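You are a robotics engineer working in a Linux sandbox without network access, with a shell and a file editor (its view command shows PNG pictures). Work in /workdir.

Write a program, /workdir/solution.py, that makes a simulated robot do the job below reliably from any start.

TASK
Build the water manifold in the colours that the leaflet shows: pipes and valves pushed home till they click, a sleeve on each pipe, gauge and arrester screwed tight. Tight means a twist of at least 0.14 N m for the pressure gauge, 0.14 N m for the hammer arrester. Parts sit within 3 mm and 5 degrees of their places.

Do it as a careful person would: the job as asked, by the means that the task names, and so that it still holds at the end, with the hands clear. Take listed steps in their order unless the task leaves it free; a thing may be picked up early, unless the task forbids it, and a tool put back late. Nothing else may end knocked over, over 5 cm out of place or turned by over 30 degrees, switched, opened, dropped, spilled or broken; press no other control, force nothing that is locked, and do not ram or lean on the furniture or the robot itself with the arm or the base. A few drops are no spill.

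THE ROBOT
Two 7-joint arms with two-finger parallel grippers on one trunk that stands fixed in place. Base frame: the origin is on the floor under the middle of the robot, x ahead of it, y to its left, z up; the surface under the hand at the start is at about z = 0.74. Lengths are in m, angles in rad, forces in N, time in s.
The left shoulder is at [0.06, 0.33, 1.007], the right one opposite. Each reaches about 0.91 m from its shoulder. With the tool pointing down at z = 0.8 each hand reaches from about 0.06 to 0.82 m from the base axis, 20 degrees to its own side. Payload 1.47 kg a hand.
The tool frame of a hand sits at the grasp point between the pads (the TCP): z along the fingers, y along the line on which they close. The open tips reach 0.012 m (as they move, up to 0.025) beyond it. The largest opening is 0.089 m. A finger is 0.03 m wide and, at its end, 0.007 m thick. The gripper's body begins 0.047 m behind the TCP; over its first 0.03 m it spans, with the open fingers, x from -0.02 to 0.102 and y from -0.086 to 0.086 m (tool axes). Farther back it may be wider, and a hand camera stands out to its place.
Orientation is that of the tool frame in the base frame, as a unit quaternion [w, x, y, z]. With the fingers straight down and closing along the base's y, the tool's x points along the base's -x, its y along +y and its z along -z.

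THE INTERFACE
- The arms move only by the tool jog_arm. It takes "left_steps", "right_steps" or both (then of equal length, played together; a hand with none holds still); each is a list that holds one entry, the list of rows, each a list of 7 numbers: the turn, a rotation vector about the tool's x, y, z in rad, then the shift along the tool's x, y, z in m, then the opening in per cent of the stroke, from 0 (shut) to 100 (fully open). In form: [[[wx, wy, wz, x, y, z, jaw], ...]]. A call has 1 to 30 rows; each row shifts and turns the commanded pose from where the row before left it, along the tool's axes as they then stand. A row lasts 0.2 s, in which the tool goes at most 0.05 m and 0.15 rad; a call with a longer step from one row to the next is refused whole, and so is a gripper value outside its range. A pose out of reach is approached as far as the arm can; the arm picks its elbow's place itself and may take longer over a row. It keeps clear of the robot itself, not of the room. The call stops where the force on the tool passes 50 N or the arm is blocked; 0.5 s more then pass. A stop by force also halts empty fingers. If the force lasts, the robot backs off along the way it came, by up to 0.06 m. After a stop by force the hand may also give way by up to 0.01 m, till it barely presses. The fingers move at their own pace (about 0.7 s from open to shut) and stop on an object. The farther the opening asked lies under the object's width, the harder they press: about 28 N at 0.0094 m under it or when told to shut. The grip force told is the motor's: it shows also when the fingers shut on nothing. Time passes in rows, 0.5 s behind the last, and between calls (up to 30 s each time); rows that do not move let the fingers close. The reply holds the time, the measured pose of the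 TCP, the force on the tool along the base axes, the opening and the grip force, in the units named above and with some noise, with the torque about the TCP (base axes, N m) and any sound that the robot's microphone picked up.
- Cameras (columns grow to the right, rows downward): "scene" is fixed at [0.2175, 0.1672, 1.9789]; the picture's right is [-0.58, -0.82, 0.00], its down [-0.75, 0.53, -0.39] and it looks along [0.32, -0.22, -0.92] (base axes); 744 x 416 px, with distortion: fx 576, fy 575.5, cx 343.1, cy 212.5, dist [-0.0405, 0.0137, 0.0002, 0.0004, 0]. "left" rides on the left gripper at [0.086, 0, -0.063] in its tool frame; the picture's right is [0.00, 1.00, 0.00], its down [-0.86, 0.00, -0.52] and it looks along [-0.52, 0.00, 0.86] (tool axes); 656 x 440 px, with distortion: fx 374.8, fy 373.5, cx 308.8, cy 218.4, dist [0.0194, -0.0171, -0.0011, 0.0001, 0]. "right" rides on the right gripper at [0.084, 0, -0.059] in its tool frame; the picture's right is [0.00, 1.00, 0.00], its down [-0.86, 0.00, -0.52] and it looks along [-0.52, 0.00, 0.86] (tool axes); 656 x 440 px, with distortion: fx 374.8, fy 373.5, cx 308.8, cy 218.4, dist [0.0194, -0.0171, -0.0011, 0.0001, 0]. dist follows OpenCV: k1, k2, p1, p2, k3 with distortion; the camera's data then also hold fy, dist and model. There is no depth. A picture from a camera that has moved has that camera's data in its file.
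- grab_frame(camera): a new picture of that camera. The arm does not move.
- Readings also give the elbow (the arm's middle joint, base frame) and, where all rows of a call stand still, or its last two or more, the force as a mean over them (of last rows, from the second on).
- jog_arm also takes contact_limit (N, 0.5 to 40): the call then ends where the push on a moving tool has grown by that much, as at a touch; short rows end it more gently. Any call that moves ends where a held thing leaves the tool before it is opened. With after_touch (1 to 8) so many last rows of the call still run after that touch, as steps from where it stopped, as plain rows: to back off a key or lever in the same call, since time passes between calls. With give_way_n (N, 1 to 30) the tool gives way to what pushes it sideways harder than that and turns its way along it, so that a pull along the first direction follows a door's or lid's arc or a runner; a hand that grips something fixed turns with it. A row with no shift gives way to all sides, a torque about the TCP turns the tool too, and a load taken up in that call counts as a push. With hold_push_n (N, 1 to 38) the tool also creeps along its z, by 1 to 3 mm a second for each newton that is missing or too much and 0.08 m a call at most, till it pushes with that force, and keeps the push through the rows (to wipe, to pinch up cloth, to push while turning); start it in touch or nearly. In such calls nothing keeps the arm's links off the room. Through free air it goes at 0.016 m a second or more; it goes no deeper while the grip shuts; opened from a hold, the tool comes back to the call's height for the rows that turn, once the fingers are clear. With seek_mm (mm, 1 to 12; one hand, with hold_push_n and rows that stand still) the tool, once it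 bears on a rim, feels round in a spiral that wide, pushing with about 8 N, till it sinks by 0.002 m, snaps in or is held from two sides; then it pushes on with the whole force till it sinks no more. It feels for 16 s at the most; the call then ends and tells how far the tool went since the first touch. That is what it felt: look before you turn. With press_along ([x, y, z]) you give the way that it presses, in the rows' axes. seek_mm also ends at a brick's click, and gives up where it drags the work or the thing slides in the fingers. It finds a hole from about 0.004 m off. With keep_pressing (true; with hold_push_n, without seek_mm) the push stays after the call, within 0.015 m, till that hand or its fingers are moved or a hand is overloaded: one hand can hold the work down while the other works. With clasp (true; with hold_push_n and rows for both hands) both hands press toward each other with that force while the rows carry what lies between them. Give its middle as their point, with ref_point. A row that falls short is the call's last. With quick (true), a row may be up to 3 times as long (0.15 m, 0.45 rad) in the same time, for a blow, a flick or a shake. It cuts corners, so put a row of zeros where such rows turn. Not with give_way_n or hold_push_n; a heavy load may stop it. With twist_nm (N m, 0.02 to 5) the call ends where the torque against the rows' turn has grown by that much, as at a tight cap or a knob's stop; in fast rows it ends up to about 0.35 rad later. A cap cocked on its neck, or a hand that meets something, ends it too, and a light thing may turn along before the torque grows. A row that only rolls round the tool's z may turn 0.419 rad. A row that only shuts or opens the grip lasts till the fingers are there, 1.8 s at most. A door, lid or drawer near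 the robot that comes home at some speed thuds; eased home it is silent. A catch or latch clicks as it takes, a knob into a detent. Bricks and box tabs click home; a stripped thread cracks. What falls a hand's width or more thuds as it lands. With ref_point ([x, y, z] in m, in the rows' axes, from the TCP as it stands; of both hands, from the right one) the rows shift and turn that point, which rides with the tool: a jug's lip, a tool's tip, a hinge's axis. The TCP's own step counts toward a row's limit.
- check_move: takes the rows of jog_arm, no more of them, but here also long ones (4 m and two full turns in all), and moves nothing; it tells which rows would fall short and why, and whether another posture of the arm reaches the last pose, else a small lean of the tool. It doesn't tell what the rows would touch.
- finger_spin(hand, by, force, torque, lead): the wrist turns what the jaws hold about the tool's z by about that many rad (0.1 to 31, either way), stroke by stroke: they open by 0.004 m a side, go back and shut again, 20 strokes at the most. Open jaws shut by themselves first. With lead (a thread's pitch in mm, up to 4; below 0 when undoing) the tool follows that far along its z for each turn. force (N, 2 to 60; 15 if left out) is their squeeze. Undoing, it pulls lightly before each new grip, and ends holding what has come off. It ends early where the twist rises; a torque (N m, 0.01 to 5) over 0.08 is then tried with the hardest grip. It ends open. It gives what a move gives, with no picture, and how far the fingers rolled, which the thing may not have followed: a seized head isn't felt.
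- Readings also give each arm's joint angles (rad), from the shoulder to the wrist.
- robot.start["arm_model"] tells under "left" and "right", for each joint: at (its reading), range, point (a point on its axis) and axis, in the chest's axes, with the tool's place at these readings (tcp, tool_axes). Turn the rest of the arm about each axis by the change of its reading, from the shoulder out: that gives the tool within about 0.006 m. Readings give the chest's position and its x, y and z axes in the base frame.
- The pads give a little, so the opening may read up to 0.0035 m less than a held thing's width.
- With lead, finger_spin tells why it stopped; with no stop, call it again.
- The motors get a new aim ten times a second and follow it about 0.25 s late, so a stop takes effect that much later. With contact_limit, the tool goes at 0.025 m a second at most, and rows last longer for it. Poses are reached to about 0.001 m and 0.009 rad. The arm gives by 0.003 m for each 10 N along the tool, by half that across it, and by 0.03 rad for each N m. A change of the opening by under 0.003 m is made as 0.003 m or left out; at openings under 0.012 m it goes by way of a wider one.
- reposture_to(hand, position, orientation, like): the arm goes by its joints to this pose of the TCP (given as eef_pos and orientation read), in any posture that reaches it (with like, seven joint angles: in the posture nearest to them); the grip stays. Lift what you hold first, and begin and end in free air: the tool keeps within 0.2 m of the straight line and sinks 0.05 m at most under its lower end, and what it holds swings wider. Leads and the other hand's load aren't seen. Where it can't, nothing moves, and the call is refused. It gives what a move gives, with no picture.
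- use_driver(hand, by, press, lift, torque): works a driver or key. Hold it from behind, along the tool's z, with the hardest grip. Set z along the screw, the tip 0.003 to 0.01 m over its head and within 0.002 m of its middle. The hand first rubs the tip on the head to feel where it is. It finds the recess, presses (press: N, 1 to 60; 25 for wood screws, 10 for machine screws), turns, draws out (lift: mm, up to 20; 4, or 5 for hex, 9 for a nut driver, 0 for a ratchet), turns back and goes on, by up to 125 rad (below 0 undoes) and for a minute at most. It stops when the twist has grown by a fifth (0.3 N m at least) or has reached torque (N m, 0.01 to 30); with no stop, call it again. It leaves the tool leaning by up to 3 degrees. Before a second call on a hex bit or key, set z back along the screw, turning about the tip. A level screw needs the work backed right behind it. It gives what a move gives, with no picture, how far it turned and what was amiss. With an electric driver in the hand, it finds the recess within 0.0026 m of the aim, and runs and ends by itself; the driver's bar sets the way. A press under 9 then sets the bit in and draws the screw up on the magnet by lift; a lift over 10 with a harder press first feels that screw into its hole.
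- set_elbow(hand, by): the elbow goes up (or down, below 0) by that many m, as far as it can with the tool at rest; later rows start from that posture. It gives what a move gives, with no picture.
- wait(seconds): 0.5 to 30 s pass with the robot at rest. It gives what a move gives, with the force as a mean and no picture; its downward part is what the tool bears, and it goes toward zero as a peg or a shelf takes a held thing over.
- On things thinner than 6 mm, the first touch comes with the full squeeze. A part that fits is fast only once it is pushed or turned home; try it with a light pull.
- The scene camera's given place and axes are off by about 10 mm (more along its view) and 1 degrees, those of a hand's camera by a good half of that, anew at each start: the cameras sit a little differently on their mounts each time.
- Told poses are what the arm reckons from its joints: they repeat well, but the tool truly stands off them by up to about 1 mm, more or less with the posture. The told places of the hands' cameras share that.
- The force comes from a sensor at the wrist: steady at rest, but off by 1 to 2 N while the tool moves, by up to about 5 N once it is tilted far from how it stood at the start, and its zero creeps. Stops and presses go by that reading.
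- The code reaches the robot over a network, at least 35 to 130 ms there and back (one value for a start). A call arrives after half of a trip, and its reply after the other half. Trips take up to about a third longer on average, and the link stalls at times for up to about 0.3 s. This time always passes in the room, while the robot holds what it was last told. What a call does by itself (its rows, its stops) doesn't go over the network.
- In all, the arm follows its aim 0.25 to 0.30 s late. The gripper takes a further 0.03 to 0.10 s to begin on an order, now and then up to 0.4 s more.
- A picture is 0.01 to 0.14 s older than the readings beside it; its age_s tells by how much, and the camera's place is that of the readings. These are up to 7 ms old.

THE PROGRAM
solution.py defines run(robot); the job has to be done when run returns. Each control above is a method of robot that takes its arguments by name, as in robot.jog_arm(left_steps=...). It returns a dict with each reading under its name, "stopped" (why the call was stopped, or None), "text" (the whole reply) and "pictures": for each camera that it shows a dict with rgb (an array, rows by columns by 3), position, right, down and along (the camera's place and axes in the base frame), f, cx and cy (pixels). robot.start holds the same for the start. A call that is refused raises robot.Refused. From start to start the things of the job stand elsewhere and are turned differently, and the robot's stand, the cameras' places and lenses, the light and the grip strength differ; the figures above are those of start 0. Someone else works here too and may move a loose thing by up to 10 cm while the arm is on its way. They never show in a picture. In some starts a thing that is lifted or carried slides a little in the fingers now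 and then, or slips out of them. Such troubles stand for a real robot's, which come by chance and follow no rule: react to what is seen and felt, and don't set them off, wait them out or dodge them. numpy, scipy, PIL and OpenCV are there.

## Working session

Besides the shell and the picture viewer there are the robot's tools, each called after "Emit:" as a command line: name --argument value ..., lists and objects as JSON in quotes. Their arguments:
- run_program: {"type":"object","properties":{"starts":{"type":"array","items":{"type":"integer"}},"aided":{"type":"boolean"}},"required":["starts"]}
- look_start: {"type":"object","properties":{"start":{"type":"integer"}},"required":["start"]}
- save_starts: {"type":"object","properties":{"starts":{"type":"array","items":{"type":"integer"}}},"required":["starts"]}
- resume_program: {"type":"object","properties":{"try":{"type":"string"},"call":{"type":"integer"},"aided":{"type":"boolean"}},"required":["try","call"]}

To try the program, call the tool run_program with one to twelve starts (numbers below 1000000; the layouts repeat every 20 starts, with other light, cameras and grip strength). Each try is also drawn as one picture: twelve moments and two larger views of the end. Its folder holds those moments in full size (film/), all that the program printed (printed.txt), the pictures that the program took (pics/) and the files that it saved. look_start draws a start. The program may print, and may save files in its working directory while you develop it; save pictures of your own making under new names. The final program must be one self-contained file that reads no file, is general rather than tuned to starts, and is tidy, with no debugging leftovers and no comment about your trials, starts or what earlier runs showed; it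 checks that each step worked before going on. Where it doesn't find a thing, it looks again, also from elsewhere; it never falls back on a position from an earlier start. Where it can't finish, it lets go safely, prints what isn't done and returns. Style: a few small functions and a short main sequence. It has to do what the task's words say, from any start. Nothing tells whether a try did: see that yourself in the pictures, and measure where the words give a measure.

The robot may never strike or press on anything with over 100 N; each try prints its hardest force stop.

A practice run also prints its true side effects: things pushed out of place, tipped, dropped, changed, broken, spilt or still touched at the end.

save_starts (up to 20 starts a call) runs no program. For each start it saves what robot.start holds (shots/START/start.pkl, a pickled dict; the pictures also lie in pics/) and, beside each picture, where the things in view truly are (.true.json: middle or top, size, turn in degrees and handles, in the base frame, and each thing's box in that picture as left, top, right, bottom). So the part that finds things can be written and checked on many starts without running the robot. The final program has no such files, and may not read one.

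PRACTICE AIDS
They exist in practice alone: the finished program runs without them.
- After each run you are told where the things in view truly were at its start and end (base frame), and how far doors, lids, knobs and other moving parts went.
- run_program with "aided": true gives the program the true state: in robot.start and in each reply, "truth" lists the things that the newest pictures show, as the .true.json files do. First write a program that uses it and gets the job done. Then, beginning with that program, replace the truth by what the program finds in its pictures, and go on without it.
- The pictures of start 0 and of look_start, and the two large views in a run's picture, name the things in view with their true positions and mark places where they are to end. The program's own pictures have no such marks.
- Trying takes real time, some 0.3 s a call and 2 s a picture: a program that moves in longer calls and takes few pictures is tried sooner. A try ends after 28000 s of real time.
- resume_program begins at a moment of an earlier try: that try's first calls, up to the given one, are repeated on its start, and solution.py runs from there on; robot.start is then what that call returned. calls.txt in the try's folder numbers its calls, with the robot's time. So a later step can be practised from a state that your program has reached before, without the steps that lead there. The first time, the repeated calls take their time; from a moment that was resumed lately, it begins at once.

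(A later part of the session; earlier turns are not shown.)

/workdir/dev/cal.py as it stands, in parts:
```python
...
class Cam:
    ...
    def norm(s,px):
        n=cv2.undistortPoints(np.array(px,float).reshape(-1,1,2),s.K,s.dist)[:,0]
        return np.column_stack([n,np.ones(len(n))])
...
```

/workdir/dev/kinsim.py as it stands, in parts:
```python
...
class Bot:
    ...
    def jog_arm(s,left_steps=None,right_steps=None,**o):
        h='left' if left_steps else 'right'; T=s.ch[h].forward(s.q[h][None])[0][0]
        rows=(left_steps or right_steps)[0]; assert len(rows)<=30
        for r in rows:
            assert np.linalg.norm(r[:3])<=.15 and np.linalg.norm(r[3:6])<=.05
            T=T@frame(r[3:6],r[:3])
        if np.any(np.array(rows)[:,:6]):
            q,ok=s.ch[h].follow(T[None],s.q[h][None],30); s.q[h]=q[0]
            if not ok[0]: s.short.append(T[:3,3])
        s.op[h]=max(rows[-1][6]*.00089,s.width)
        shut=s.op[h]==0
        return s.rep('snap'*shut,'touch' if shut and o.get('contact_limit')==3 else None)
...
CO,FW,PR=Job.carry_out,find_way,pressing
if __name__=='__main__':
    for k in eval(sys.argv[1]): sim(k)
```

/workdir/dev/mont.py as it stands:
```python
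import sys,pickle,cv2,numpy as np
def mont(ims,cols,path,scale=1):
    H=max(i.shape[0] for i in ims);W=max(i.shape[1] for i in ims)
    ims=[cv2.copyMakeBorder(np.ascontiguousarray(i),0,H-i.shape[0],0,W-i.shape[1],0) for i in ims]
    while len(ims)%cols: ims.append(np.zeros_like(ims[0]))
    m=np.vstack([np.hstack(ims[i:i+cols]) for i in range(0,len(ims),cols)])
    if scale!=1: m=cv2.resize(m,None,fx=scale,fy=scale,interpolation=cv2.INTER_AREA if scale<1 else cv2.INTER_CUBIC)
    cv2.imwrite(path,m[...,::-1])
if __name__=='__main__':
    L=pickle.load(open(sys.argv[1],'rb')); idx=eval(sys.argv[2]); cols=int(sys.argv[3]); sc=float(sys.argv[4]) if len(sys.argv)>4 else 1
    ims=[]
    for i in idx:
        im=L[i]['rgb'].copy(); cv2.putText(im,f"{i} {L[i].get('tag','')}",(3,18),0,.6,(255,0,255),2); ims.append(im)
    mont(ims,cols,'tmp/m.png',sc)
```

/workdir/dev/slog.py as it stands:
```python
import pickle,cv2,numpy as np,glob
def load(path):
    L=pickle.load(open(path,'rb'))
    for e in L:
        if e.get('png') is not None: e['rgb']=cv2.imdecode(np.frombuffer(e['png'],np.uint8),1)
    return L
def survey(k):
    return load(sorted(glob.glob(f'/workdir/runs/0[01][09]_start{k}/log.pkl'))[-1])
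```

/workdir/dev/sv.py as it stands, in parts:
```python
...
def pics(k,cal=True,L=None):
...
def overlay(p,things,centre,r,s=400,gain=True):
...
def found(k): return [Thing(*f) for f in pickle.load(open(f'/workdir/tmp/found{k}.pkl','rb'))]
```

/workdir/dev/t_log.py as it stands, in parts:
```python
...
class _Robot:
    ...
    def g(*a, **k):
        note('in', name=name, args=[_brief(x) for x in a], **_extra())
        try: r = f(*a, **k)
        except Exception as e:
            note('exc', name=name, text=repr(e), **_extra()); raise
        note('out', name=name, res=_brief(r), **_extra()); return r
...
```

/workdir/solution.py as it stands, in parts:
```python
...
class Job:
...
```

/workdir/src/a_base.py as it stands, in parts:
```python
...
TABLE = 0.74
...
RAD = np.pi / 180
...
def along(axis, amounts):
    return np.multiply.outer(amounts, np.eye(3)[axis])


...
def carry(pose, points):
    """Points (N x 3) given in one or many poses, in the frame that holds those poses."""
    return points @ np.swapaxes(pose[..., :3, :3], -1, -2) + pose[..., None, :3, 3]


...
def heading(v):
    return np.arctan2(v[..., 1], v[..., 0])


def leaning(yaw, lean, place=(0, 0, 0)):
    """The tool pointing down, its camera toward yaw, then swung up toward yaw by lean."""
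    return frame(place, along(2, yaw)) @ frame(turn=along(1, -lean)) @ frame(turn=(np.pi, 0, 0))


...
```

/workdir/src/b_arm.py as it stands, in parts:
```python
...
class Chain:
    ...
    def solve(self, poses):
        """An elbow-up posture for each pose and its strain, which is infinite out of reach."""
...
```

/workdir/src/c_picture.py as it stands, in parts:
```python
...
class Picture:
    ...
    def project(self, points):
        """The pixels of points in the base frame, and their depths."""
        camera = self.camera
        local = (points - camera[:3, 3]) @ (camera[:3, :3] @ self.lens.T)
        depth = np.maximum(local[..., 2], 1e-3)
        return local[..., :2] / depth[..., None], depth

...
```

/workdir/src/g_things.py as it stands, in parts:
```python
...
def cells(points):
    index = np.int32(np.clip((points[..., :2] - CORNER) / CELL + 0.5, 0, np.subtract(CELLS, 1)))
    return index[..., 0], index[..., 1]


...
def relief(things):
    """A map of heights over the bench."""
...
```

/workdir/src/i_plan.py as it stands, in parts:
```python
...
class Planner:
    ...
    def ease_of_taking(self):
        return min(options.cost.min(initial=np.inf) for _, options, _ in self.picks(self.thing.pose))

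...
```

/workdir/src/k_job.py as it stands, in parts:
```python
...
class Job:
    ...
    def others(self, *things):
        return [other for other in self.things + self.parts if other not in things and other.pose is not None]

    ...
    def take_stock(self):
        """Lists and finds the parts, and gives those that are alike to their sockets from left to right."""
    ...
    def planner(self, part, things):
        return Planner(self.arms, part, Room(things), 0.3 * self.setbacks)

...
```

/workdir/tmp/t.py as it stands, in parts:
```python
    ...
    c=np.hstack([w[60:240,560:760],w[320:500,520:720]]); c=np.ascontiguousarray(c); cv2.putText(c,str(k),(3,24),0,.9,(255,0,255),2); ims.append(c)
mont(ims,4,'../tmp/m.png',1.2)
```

```bash
cd /workdir/dev; sed -i 's/shut=s.op\[h\]==0/shut=bool(s.op[h]==0)/' kinsim.py; sleep 120; tail -n2 ../tmp/d0.txt ../tmp/d1.txt; (OMP_NUM_THREADS=1 timeout 440 python3 kinsim.py "[0,1,2,3]" > ../tmp/k0.txt 2>&1 & OMP_NUM_THREADS=1 timeout 440 python3 kinsim.py "[4,5,6,7]" > ../tmp/k1.txt 2>&1; wait); cat ../tmp/k0.txt ../tmp/k1.txt
```

```text
==> ../tmp/d0.txt <==
7 b87 l88 r105 p100 p103 p106 p98 p100 p99 g117 a93 v91 v86 v94 v91 v103 v86 s121 s116 s122 s119 s121 s124 | spur g 50/38 so89/26 | err 1.4 1.2 1.2 59s
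8 b89 l97 r110 p100 p99 p98 p102 p105 p97 g113 a93 v100 v78 v69 v88 v92 v79 s123 s117 s125 s115 s106 s108 | spur g 55/31 so36/43 | err 1.8 0.9 3.1 83s

==> ../tmp/d1.txt <==
17 b92 l85 r110 p107 p108 p100 p103 p102 p99 g119 a87 v84 v80 v77 v91 v87 v90 s117 s120 s122 s116 s111 s109 | spur g 80/19 so29/75 | err 2.2 1.5 0.9 81s
18 b82 l95 r85 p105 p103 p100 p105 p99 p96 g119 a99 v83 v85(t92) v82 v96 v101 v92 s123 s124 s132 s127 s123 s117 | spur so19/60 | err 2.5 2.3 1.4 91s
0 115s calls 641 leeway [11. 10.] short [[0.59, -0.13, 0.93]] gLS(10,10)1.3 gRF(0,0)0.0 aLS(-30,60)3.9 aRF(0,0)0.0 pLF(10,10)0.4 r0 pRF(10,10)0.5 r0 pRF(0,0)0.1 r0 pLF(0,0)0.1 l0 pRF(0,0)0.1 r0 pRF(0,0)0.1 r0 sLF(10,10)0.9 sRF(10,10)1.5 sRF(0,0)0.6 sLF(0,0)0.6 sLF(0,0)0.7 sLF(20,20)1.3 vRL(0,0)4.2 vLS(45,-45)2.4 vRF(0,0)0.4 r-12 vRS(-30,60)2.9 vRF(0,0)0.6 r0 vRL(0,0)3.9 vLS(45,-45)2.5 vRF(0,0)0.4 r0 vRS(-30,60)2.3 vRF(0,0)0.3 r0 vRS(-30,60)2.6 vLF(10,10)0.6 r0 vRS(45,-45)2.7 vRF(0,0)0.5 r0 **The manifold is built.**
1 57s calls 503 leeway [-7. 25.] short [[0.68, -0.14, 0.94]] gRF(0,0)0.1 aLS(30,-60)2.2 aRF(0,0)0.0 pLF(10,10)0.5 l12 pLF(20,20)0.8 r0 pLF(20,20)0.6 r0 pLF(0,0)0.1 l0 pLF(0,0)0.1 l0 pRF(10,10)0.1 r0 sLF(10,10)0.8 sRF(0,0)0.6 sLF(20,20)1.1 sLF(0,0)0.6 sLF(20,20)1.2 sRF(0,0)0.7 vLS(45,-45)2.6 vRF(10,10)0.4 r12 vRL(0,0)3.7 vRS(-30,60)2.5 vRF(0,0)0.6 r-12 vRS(-30,60)2.6 vRF(0,0)0.6 r0 vRL(-30,-30)7.2 **blue valve: there is no free way** lost blue valve
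2 80s calls 660 leeway [11. 25.] short [[0.68, -0.09, 0.93]] gRL(-30,60)3.8 gLS(45,-45)2.1 gRF(0,0)0.0 aLL(0,0)3.1 aLS(-30,60)1.8 aRF(0,0)0.0 pLF(0,0)0.4 l12 pLF(10,10)0.5 l12 pLF(20,20)0.6 r0 pLF(0,0)0.1 l0 pLF(0,0)0.1 l0 pLF(0,0)0.0 l0 sRF(10,10)1.4 sLF(10,10)0.8 sLF(10,10)1.0 sLF(0,0)0.6 sLF(0,0)0.6 sLF(0,0)1.1 vRS(-30,60)2.3 vLF(10,10)0.5 l12 vRS(-30,60)2.5 vLF(10,10)0.6 r12 vRL(45,45)4.3 vRS(-30,60)2.5 vRF(0,0)0.6 r0 vRS(-30,60)2.5 vLF(0,0)0.3 l0 vRS(-30,60)2.8 vLF(0,0)0.4 l0 vRS(30,-60)4.7 vRF(0,0)0.5 r0 **The manifold is built.**
3 67s calls 653 leeway [12. 22.] short [[0.79, 0.28, 0.83], [0.68, -0.09, 0.93]] sRS(10,10)1.7 gLS(10,10)1.4 gRF(0,0)0.0 aLS(-30,60)3.1 aRF(0,0)0.0 pLF(0,0)0.3 l12 pLF(10,10)0.4 l12 pLF(20,20)0.5 r0 pLF(0,0)0.1 l0 pLF(0,0)0.1 l0 pLF(0,0)0.0 l0 sLF(0,0)0.7 sLF(10,10)0.8 sLF(10,10)1.0 sLF(10,10)0.8 sLF(0,0)0.7 sRF(0,0)0.6 vRL(0,0)3.6 vRS(45,-45)2.3 vLF(-10,-10)0.4 l-12 vRS(-30,60)2.7 vLF(10,10)0.6 r12 vRS(30,-60)5.3 vRF(0,0)0.6 r-12 vLS(-30,60)2.4 vLF(0,0)0.3 l0 vRS(-30,60)2.8 vLF(0,0)0.5 l0 vRS(-30,60)2.5 vLF(0,0)0.5 r0 **The manifold is built.**
4 66s calls 376 leeway [11. 10.] short [] sLS(20,20)2.0 gRF(0,0)0.1 aLS(45,-45)2.0 aRF(0,0)0.0 pLF(0,0)0.3 l12 pLF(10,10)0.5 l12 pLF(20,20)0.5 r0 pLF(0,0)0.1 l0 pLF(0,0)0.1 l0 pLF(0,0)0.1 l0 sLF(0,0)0.6 sRF(0,0)0.7 sLF(20,20)1.1 sLF(0,0)0.7 sLF(0,0)0.6 sLF(0,0)0.6 **red valve: no hand can take it** lost red valve
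5 82s calls 648 leeway [12. 23.] short [] sLS(10,10)1.9 gLL(-30,60)3.5 gRS(-30,60)1.8 gRF(0,0)0.0 aLS(-30,60)2.5 aRF(0,0)0.1 pLF(0,0)0.2 l0 pLF(0,0)0.3 l0 pLF(10,10)0.2 l12 pLF(0,0)0.1 l0 pLF(0,0)0.1 l0 pLF(0,0)0.0 l0 sLF(0,0)0.7 sRF(20,20)1.2 sLF(0,0)0.7 sLF(10,10)0.9 sLF(0,0)0.6 sLF(0,0)0.6 vLL(10,10)5.5 vRS(-30,60)2.4 vLF(0,0)0.3 l0 vLS(45,-45)2.5 vLF(0,0)0.5 l12 vRS(-30,60)2.4 vLF(10,10)0.6 l12 vLS(45,-45)2.4 vLF(0,0)0.3 l0 vRS(-30,60)2.4 vLF(0,0)0.4 l0 vRS(-30,60)2.4 vLF(0,0)0.5 l0 **The manifold is built.**
6 28s calls 145 leeway [15. 21.] short [] gLF(0,0)0.3 pLS(-10,-10)1.4 pLS(0,0)1.3 sLS(10,10)1.8 pLS(-10,-10)1.5 pLS(-10,-10)1.4 **arrester: no hand can take it** lost arrester
7 70s calls 130 leeway [ 1. -8.] short [] gLS(0,0)1.3 gRF(0,0)0.0 pLS(10,10)1.5 pLS(0,0)1.5 sLS(10,10)1.7 **arrester: no hand can take it** lost arrester
```

```bash
cd /workdir/dev; cat > top.py <<'EOF'
from sv import *
import sys
def top(things,label='',s=1.0):
    H=relief(things); im=cv2.applyColorMap(np.uint8(np.clip((H-TABLE)/.13,0,1)**.5*255),cv2.COLORMAP_TURBO)[...,::-1].copy(); im[H<TABLE+1e-3]=235
    for t in things:
        if t.pose is not None and t.kind in('valve','arrester','gauge','pipe'):
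            a,b=(cells(carry(t.pose,along(2,[z]))[0]) for z in(0,.06)); cv2.line(im,(int(a[1]),int(a[0])),(int(b[1]),int(b[0])),(255,0,0) if t.colour=='red' else (0,0,255) if t.colour else (0,0,0),1)
    im=np.ascontiguousarray(im[110:600,130:950][::-1,::-1]); cv2.putText(im,label,(3,22),0,.8,(255,0,255),2); return im
if __name__=='__main__':
    mont([top(found(k),str(k)) for k in eval(sys.argv[1])],2,'../tmp/m.png')
EOF
python3 top.py "[1,4,6,7,11,15]"; cat > x.py <<'EOF'
from sv import *
for k in range(20):
    F=found(k); L=F[1]; c=carry(L.pose,L.shape.corners); t=c[c[:,2]>.98]
    print(k,np.round(L.pose[:2,3],2),round(np.degrees(heading(L.pose[:3,0]))),'front x',round(c[:,0].min(),2),'top x',round(t[:,0].min(),2),'y',np.round([c[:,1].min(),c[:,1].max()],2),'board',np.round(F[0].pose[:2,3],2))
EOF
python3 x.py
```

```text
0 [ 0.86 -0.15] 1 front x 0.85 top x 1.0 y [-0.38  0.07] board [ 0.64 -0.16]
1 [ 0.85 -0.09] 1 front x 0.85 top x 1.0 y [-0.32  0.13] board [ 0.64 -0.11]
2 [ 0.85 -0.03] -5 front x 0.83 top x 0.98 y [-0.27  0.19] board [ 0.64 -0.06]
3 [0.85 0.  ] 4 front x 0.83 top x 0.98 y [-0.22  0.24] board [ 0.64 -0.06]
4 [ 0.86 -0.05] -3 front x 0.85 top x 1.0 y [-0.28  0.17] board [ 0.64 -0.06]
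5 [0.85 0.05] 0 front x 0.85 top x 1.0 y [-0.18  0.27] board [0.64 0.04]
6 [ 0.86 -0.01] -4 front x 0.84 top x 0.99 y [-0.25  0.21] board [ 0.64 -0.01]
7 [0.9  0.07] 4 front x 0.89 top x 1.04 y [-0.15  0.31] board [ 0.69 -0.01]
8 [0.86 0.04] -4 front x 0.84 top x 0.99 y [-0.19  0.26] board [0.64 0.04]
9 [0.86 0.03] -2 front x 0.85 top x 1.0 y [-0.19  0.25] board [0.64 0.04]
10 [ 0.81 -0.04] -5 front x 0.79 top x 0.94 y [-0.28  0.18] board [ 0.64 -0.06]
11 [ 0.86 -0.07] -3 front x 0.84 top x 0.99 y [-0.3   0.15] board [ 0.64 -0.01]
12 [0.84 0.08] -3 front x 0.83 top x 0.98 y [-0.15  0.31] board [0.64 0.04]
13 [ 0.85 -0.  ] 2 front x 0.85 top x 1.0 y [-0.22  0.23] board [ 0.64 -0.01]
14 [ 0.87 -0.  ] -1 front x 0.86 top x 1.01 y [-0.23  0.22] board [0.64 0.04]
15 [0.85 0.04] -2 front x 0.84 top x 0.99 y [-0.19  0.26] board [0.64 0.04]
16 [ 0.83 -0.07] 8 front x 0.8 top x 0.95 y [-0.29  0.17] board [ 0.64 -0.01]
17 [0.85 0.02] -5 front x 0.83 top x 0.98 y [-0.22  0.24] board [0.64 0.04]
18 [0.83 0.01] -6 front x 0.81 top x 0.96 y [-0.23  0.23] board [ 0.64 -0.06]
19 [ 0.85 -0.1 ] 3 front x 0.84 top x 0.99 y [-0.33  0.13] board [ 0.64 -0.11]
```

View /workdir/tmp/m.png

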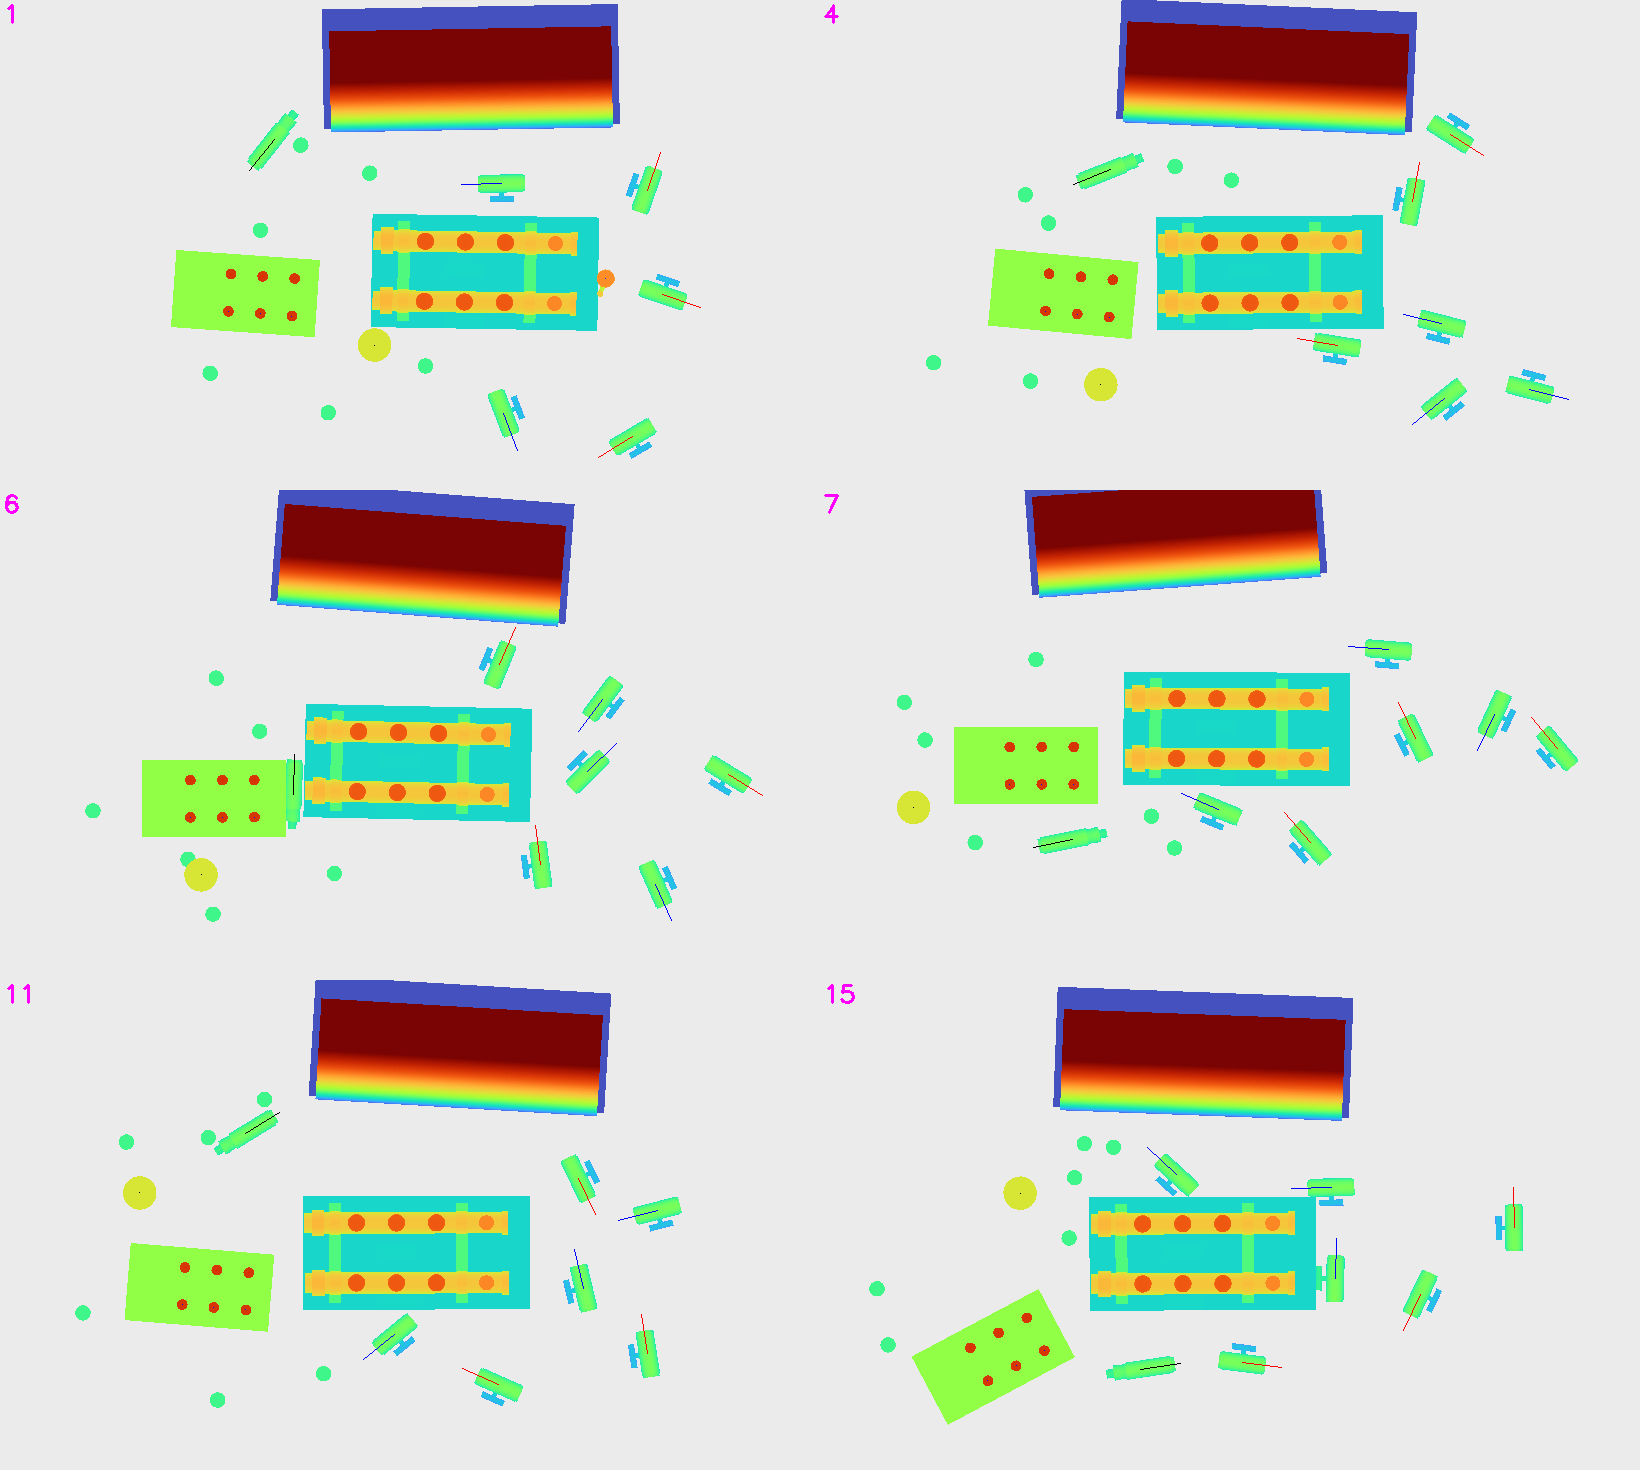

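```bash
cd /workdir/dev; cat > fake.py <<'EOF'
from sv import *
import sys
class Bot:
    class Refused(Exception): pass
    def __init__(s,k): s.start=pickle.load(open(f'/workdir/shots/{k}/start.pkl','rb')); s.start.setdefault('stopped',None); s.start.setdefault('text','')
def job_for(k):
    job=Job(Bot(k)); F=found(k)
    for t,f in zip(job.things,F): t.pose=f.pose
    F=F[3:]
    def seek(ts):
        for t in ts:
            f=next(f for f in F if (f.kind,f.colour)==(t.kind,t.colour)); F.remove(f); t.pose=f.pose
    job.seek=seek; job.read_leaflet=lambda:{'red':['white','yellow','green'],'blue':['white','green','orange']}
    job.take_stock(); return job
def lean_of(T): return np.degrees(np.arctan2(T[2,0],-T[2,2]))
def say(t,m):
    a,b=t.pose@m.grip,m.place@m.grip
    return f"{t.kind[0]}{m.arm.hand[0].upper()}{'F' if m.final else 'S' if abs(m.place[2,2])>.9 else 'L'}({lean_of(a):.0f},{lean_of(b):.0f}){m.cost:.1f}"
EOF
cat > x.py <<'EOF'
from fake import *
for k in (0,1,4,7):
    job=job_for(k); print(k,[np.round(a.chain.points[0],3) for a in job.arms], np.round(job.arms[1].chain.points[1],3))
job=job_for(7); a=job.parts[1]; print(a.socket.pose[:3,3])
for arm in job.arms:
  for z in (.86,.88,.9,.92,.94,.96,.98):
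    T=leaning(np.arange(0,360,30)*RAD,np.zeros(12),(*a.socket.pose[:2,3],z)); q,s=arm.chain.solve(T); print(arm.hand,z,np.round(s,1),np.round(q[np.argmin(s)],2))
for k in (4,11,15,1,6):
    job=job_for(k)
    for p in job.parts:
        if p.kind in('valve','arrester'):
            e=job.planner(p,job.others(p)).ease_of_taking(); e0=job.planner(p,[]).ease_of_taking()
            if e>1.5: print(k,p,np.round(p.pose[:3,3],3),np.round(p.pose[:3,2],2),'ease %.1f alone %.1f'%(e,e0))
EOF
OMP_NUM_THREADS=1 python3 x.py
```

```text
0 [array([0.06, 0.33, 1.01]), array([ 0.06, -0.33,  1.01])] [ 0.06 -0.33  1.01]
1 [array([0.06, 0.33, 1.01]), array([ 0.06, -0.33,  1.01])] [ 0.06 -0.33  1.01]
4 [array([0.06, 0.33, 1.01]), array([ 0.06, -0.33,  1.01])] [ 0.06 -0.33  1.01]
7 [array([0.06, 0.33, 1.01]), array([ 0.06, -0.33,  1.01])] [ 0.06 -0.33  1.01]
[ 0.74 -0.12  0.74]
left 0.86 [inf inf inf inf inf inf inf inf inf inf inf inf] [ 0.58  1.36 -0.01  0.21  0.01  1.51  0.58]
left 0.88 [inf inf inf inf inf inf inf inf inf inf inf inf] [ 0.58  1.33 -0.01  0.22  0.01  1.53  0.58]
left 0.9 [inf inf inf inf inf inf inf inf inf inf inf inf] [ 0.58  1.31 -0.01  0.21  0.01  1.55  0.58]
left 0.92 [inf inf inf inf inf inf inf inf inf inf inf inf] [ 0.58  1.27 -0.01  0.23  0.01  1.57  0.58]
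left 0.94 [inf inf inf inf inf inf inf inf inf inf inf inf] [ 0.58  1.26 -0.01  0.21  0.01  1.6   0.58]
left 0.96 [inf inf inf inf inf inf inf inf inf inf inf inf] [ 0.58  1.25 -0.01  0.18  0.01  1.63  0.58]
left 0.98 [inf inf inf inf inf inf inf inf inf inf inf inf] [ 0.58  1.23 -0.01  0.16  0.01  1.66  0.58]
right 0.86 [0.1 0.1 0.2 0.2 0.3 0.4 1.2 1.7 0.4 0.3 0.2 0.2] [ 0.3   1.06  0.01  0.73 -0.01  1.35 -0.21]
right 0.88 [0.2 0.2 0.3 0.3 0.4 0.5 1.4 1.8 0.5 0.4 0.3 0.3] [ 0.3   1.07  0.01  0.66 -0.01  1.42 -0.21]
right 0.9 [0.5 0.5 0.5 0.6 0.6 0.7 1.6 2.1 0.8 0.6 0.6 0.5] [ 0.31  1.1  -0.01  0.53  0.01  1.5   0.3 ]
right 0.92 [inf inf inf inf inf inf inf inf inf inf inf inf] [ 0.31  1.15 -0.01  0.4   0.01  1.59  0.31]
right 0.94 [inf inf inf inf inf inf inf inf inf inf inf inf] [ 0.31  1.04 -0.01  0.54  0.01  1.55  0.3 ]
right 0.96 [inf inf inf inf inf inf inf inf inf inf inf inf] [ 0.31  0.92 -0.01  0.72  0.01  1.49  0.3 ]
right 0.98 [inf inf inf inf inf inf inf inf inf inf inf inf] [ 0.31  0.94 -0.01  0.61  0.01  1.58  0.3 ]
4 red valve [ 0.53 -0.16  0.75] [0.16 0.99 0.  ] ease inf alone 0.1
15 blue valve [0.76 0.08 0.75] [0.67 0.74 0.  ] ease inf alone 0.2
15 blue valve [ 0.6  -0.16  0.75] [ 1.   -0.03 -0.02] ease inf alone 0.0
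1 blue valve [ 0.77 -0.14  0.75] [-0.02  1.    0.  ] ease 3.9 alone 0.4
6 arrester [0.59 0.17 0.75] [ 1.   -0.04  0.  ] ease inf alone 0.0
```

```bash
cd /workdir/dev; cat > x.py <<'EOF'
from sv import *
ims=[]
for k in (6,14):
    a,P=pics(k); F=found(k); g=F[10]; B=np.linalg.inv(F[0].pose); R=np.linalg.inv(F[2].pose)
    e=carry(g.pose,along(2,[-.052,.052])); print(k,'in board',carry(B,e)*1000,'in rack',carry(R,e)*1000)
    V=sorted(P[:12],key=lambda p:np.linalg.norm(p.project(g.pose[None,:3,3])[0][0]-(320,200)))[:3]
    ims+=[overlay(p,[],g.pose[:3,3],.11,480) for p in V]
mont(ims,3,'../tmp/m.png')
EOF
OMP_NUM_THREADS=1 python3 x.py
```

```text
6 in board [[-103.06  186.72   13.  ]
 [   0.93  185.     13.  ]] in rack [[ -45.59 -116.22   13.  ]
 [  58.33 -120.27   13.  ]]
14 in board [[-20.61 186.28  13.  ]
 [ 80.48 210.72  13.  ]] in rack [[ -34.85  129.31   13.  ]
 [-135.88  104.65   13.  ]]
```

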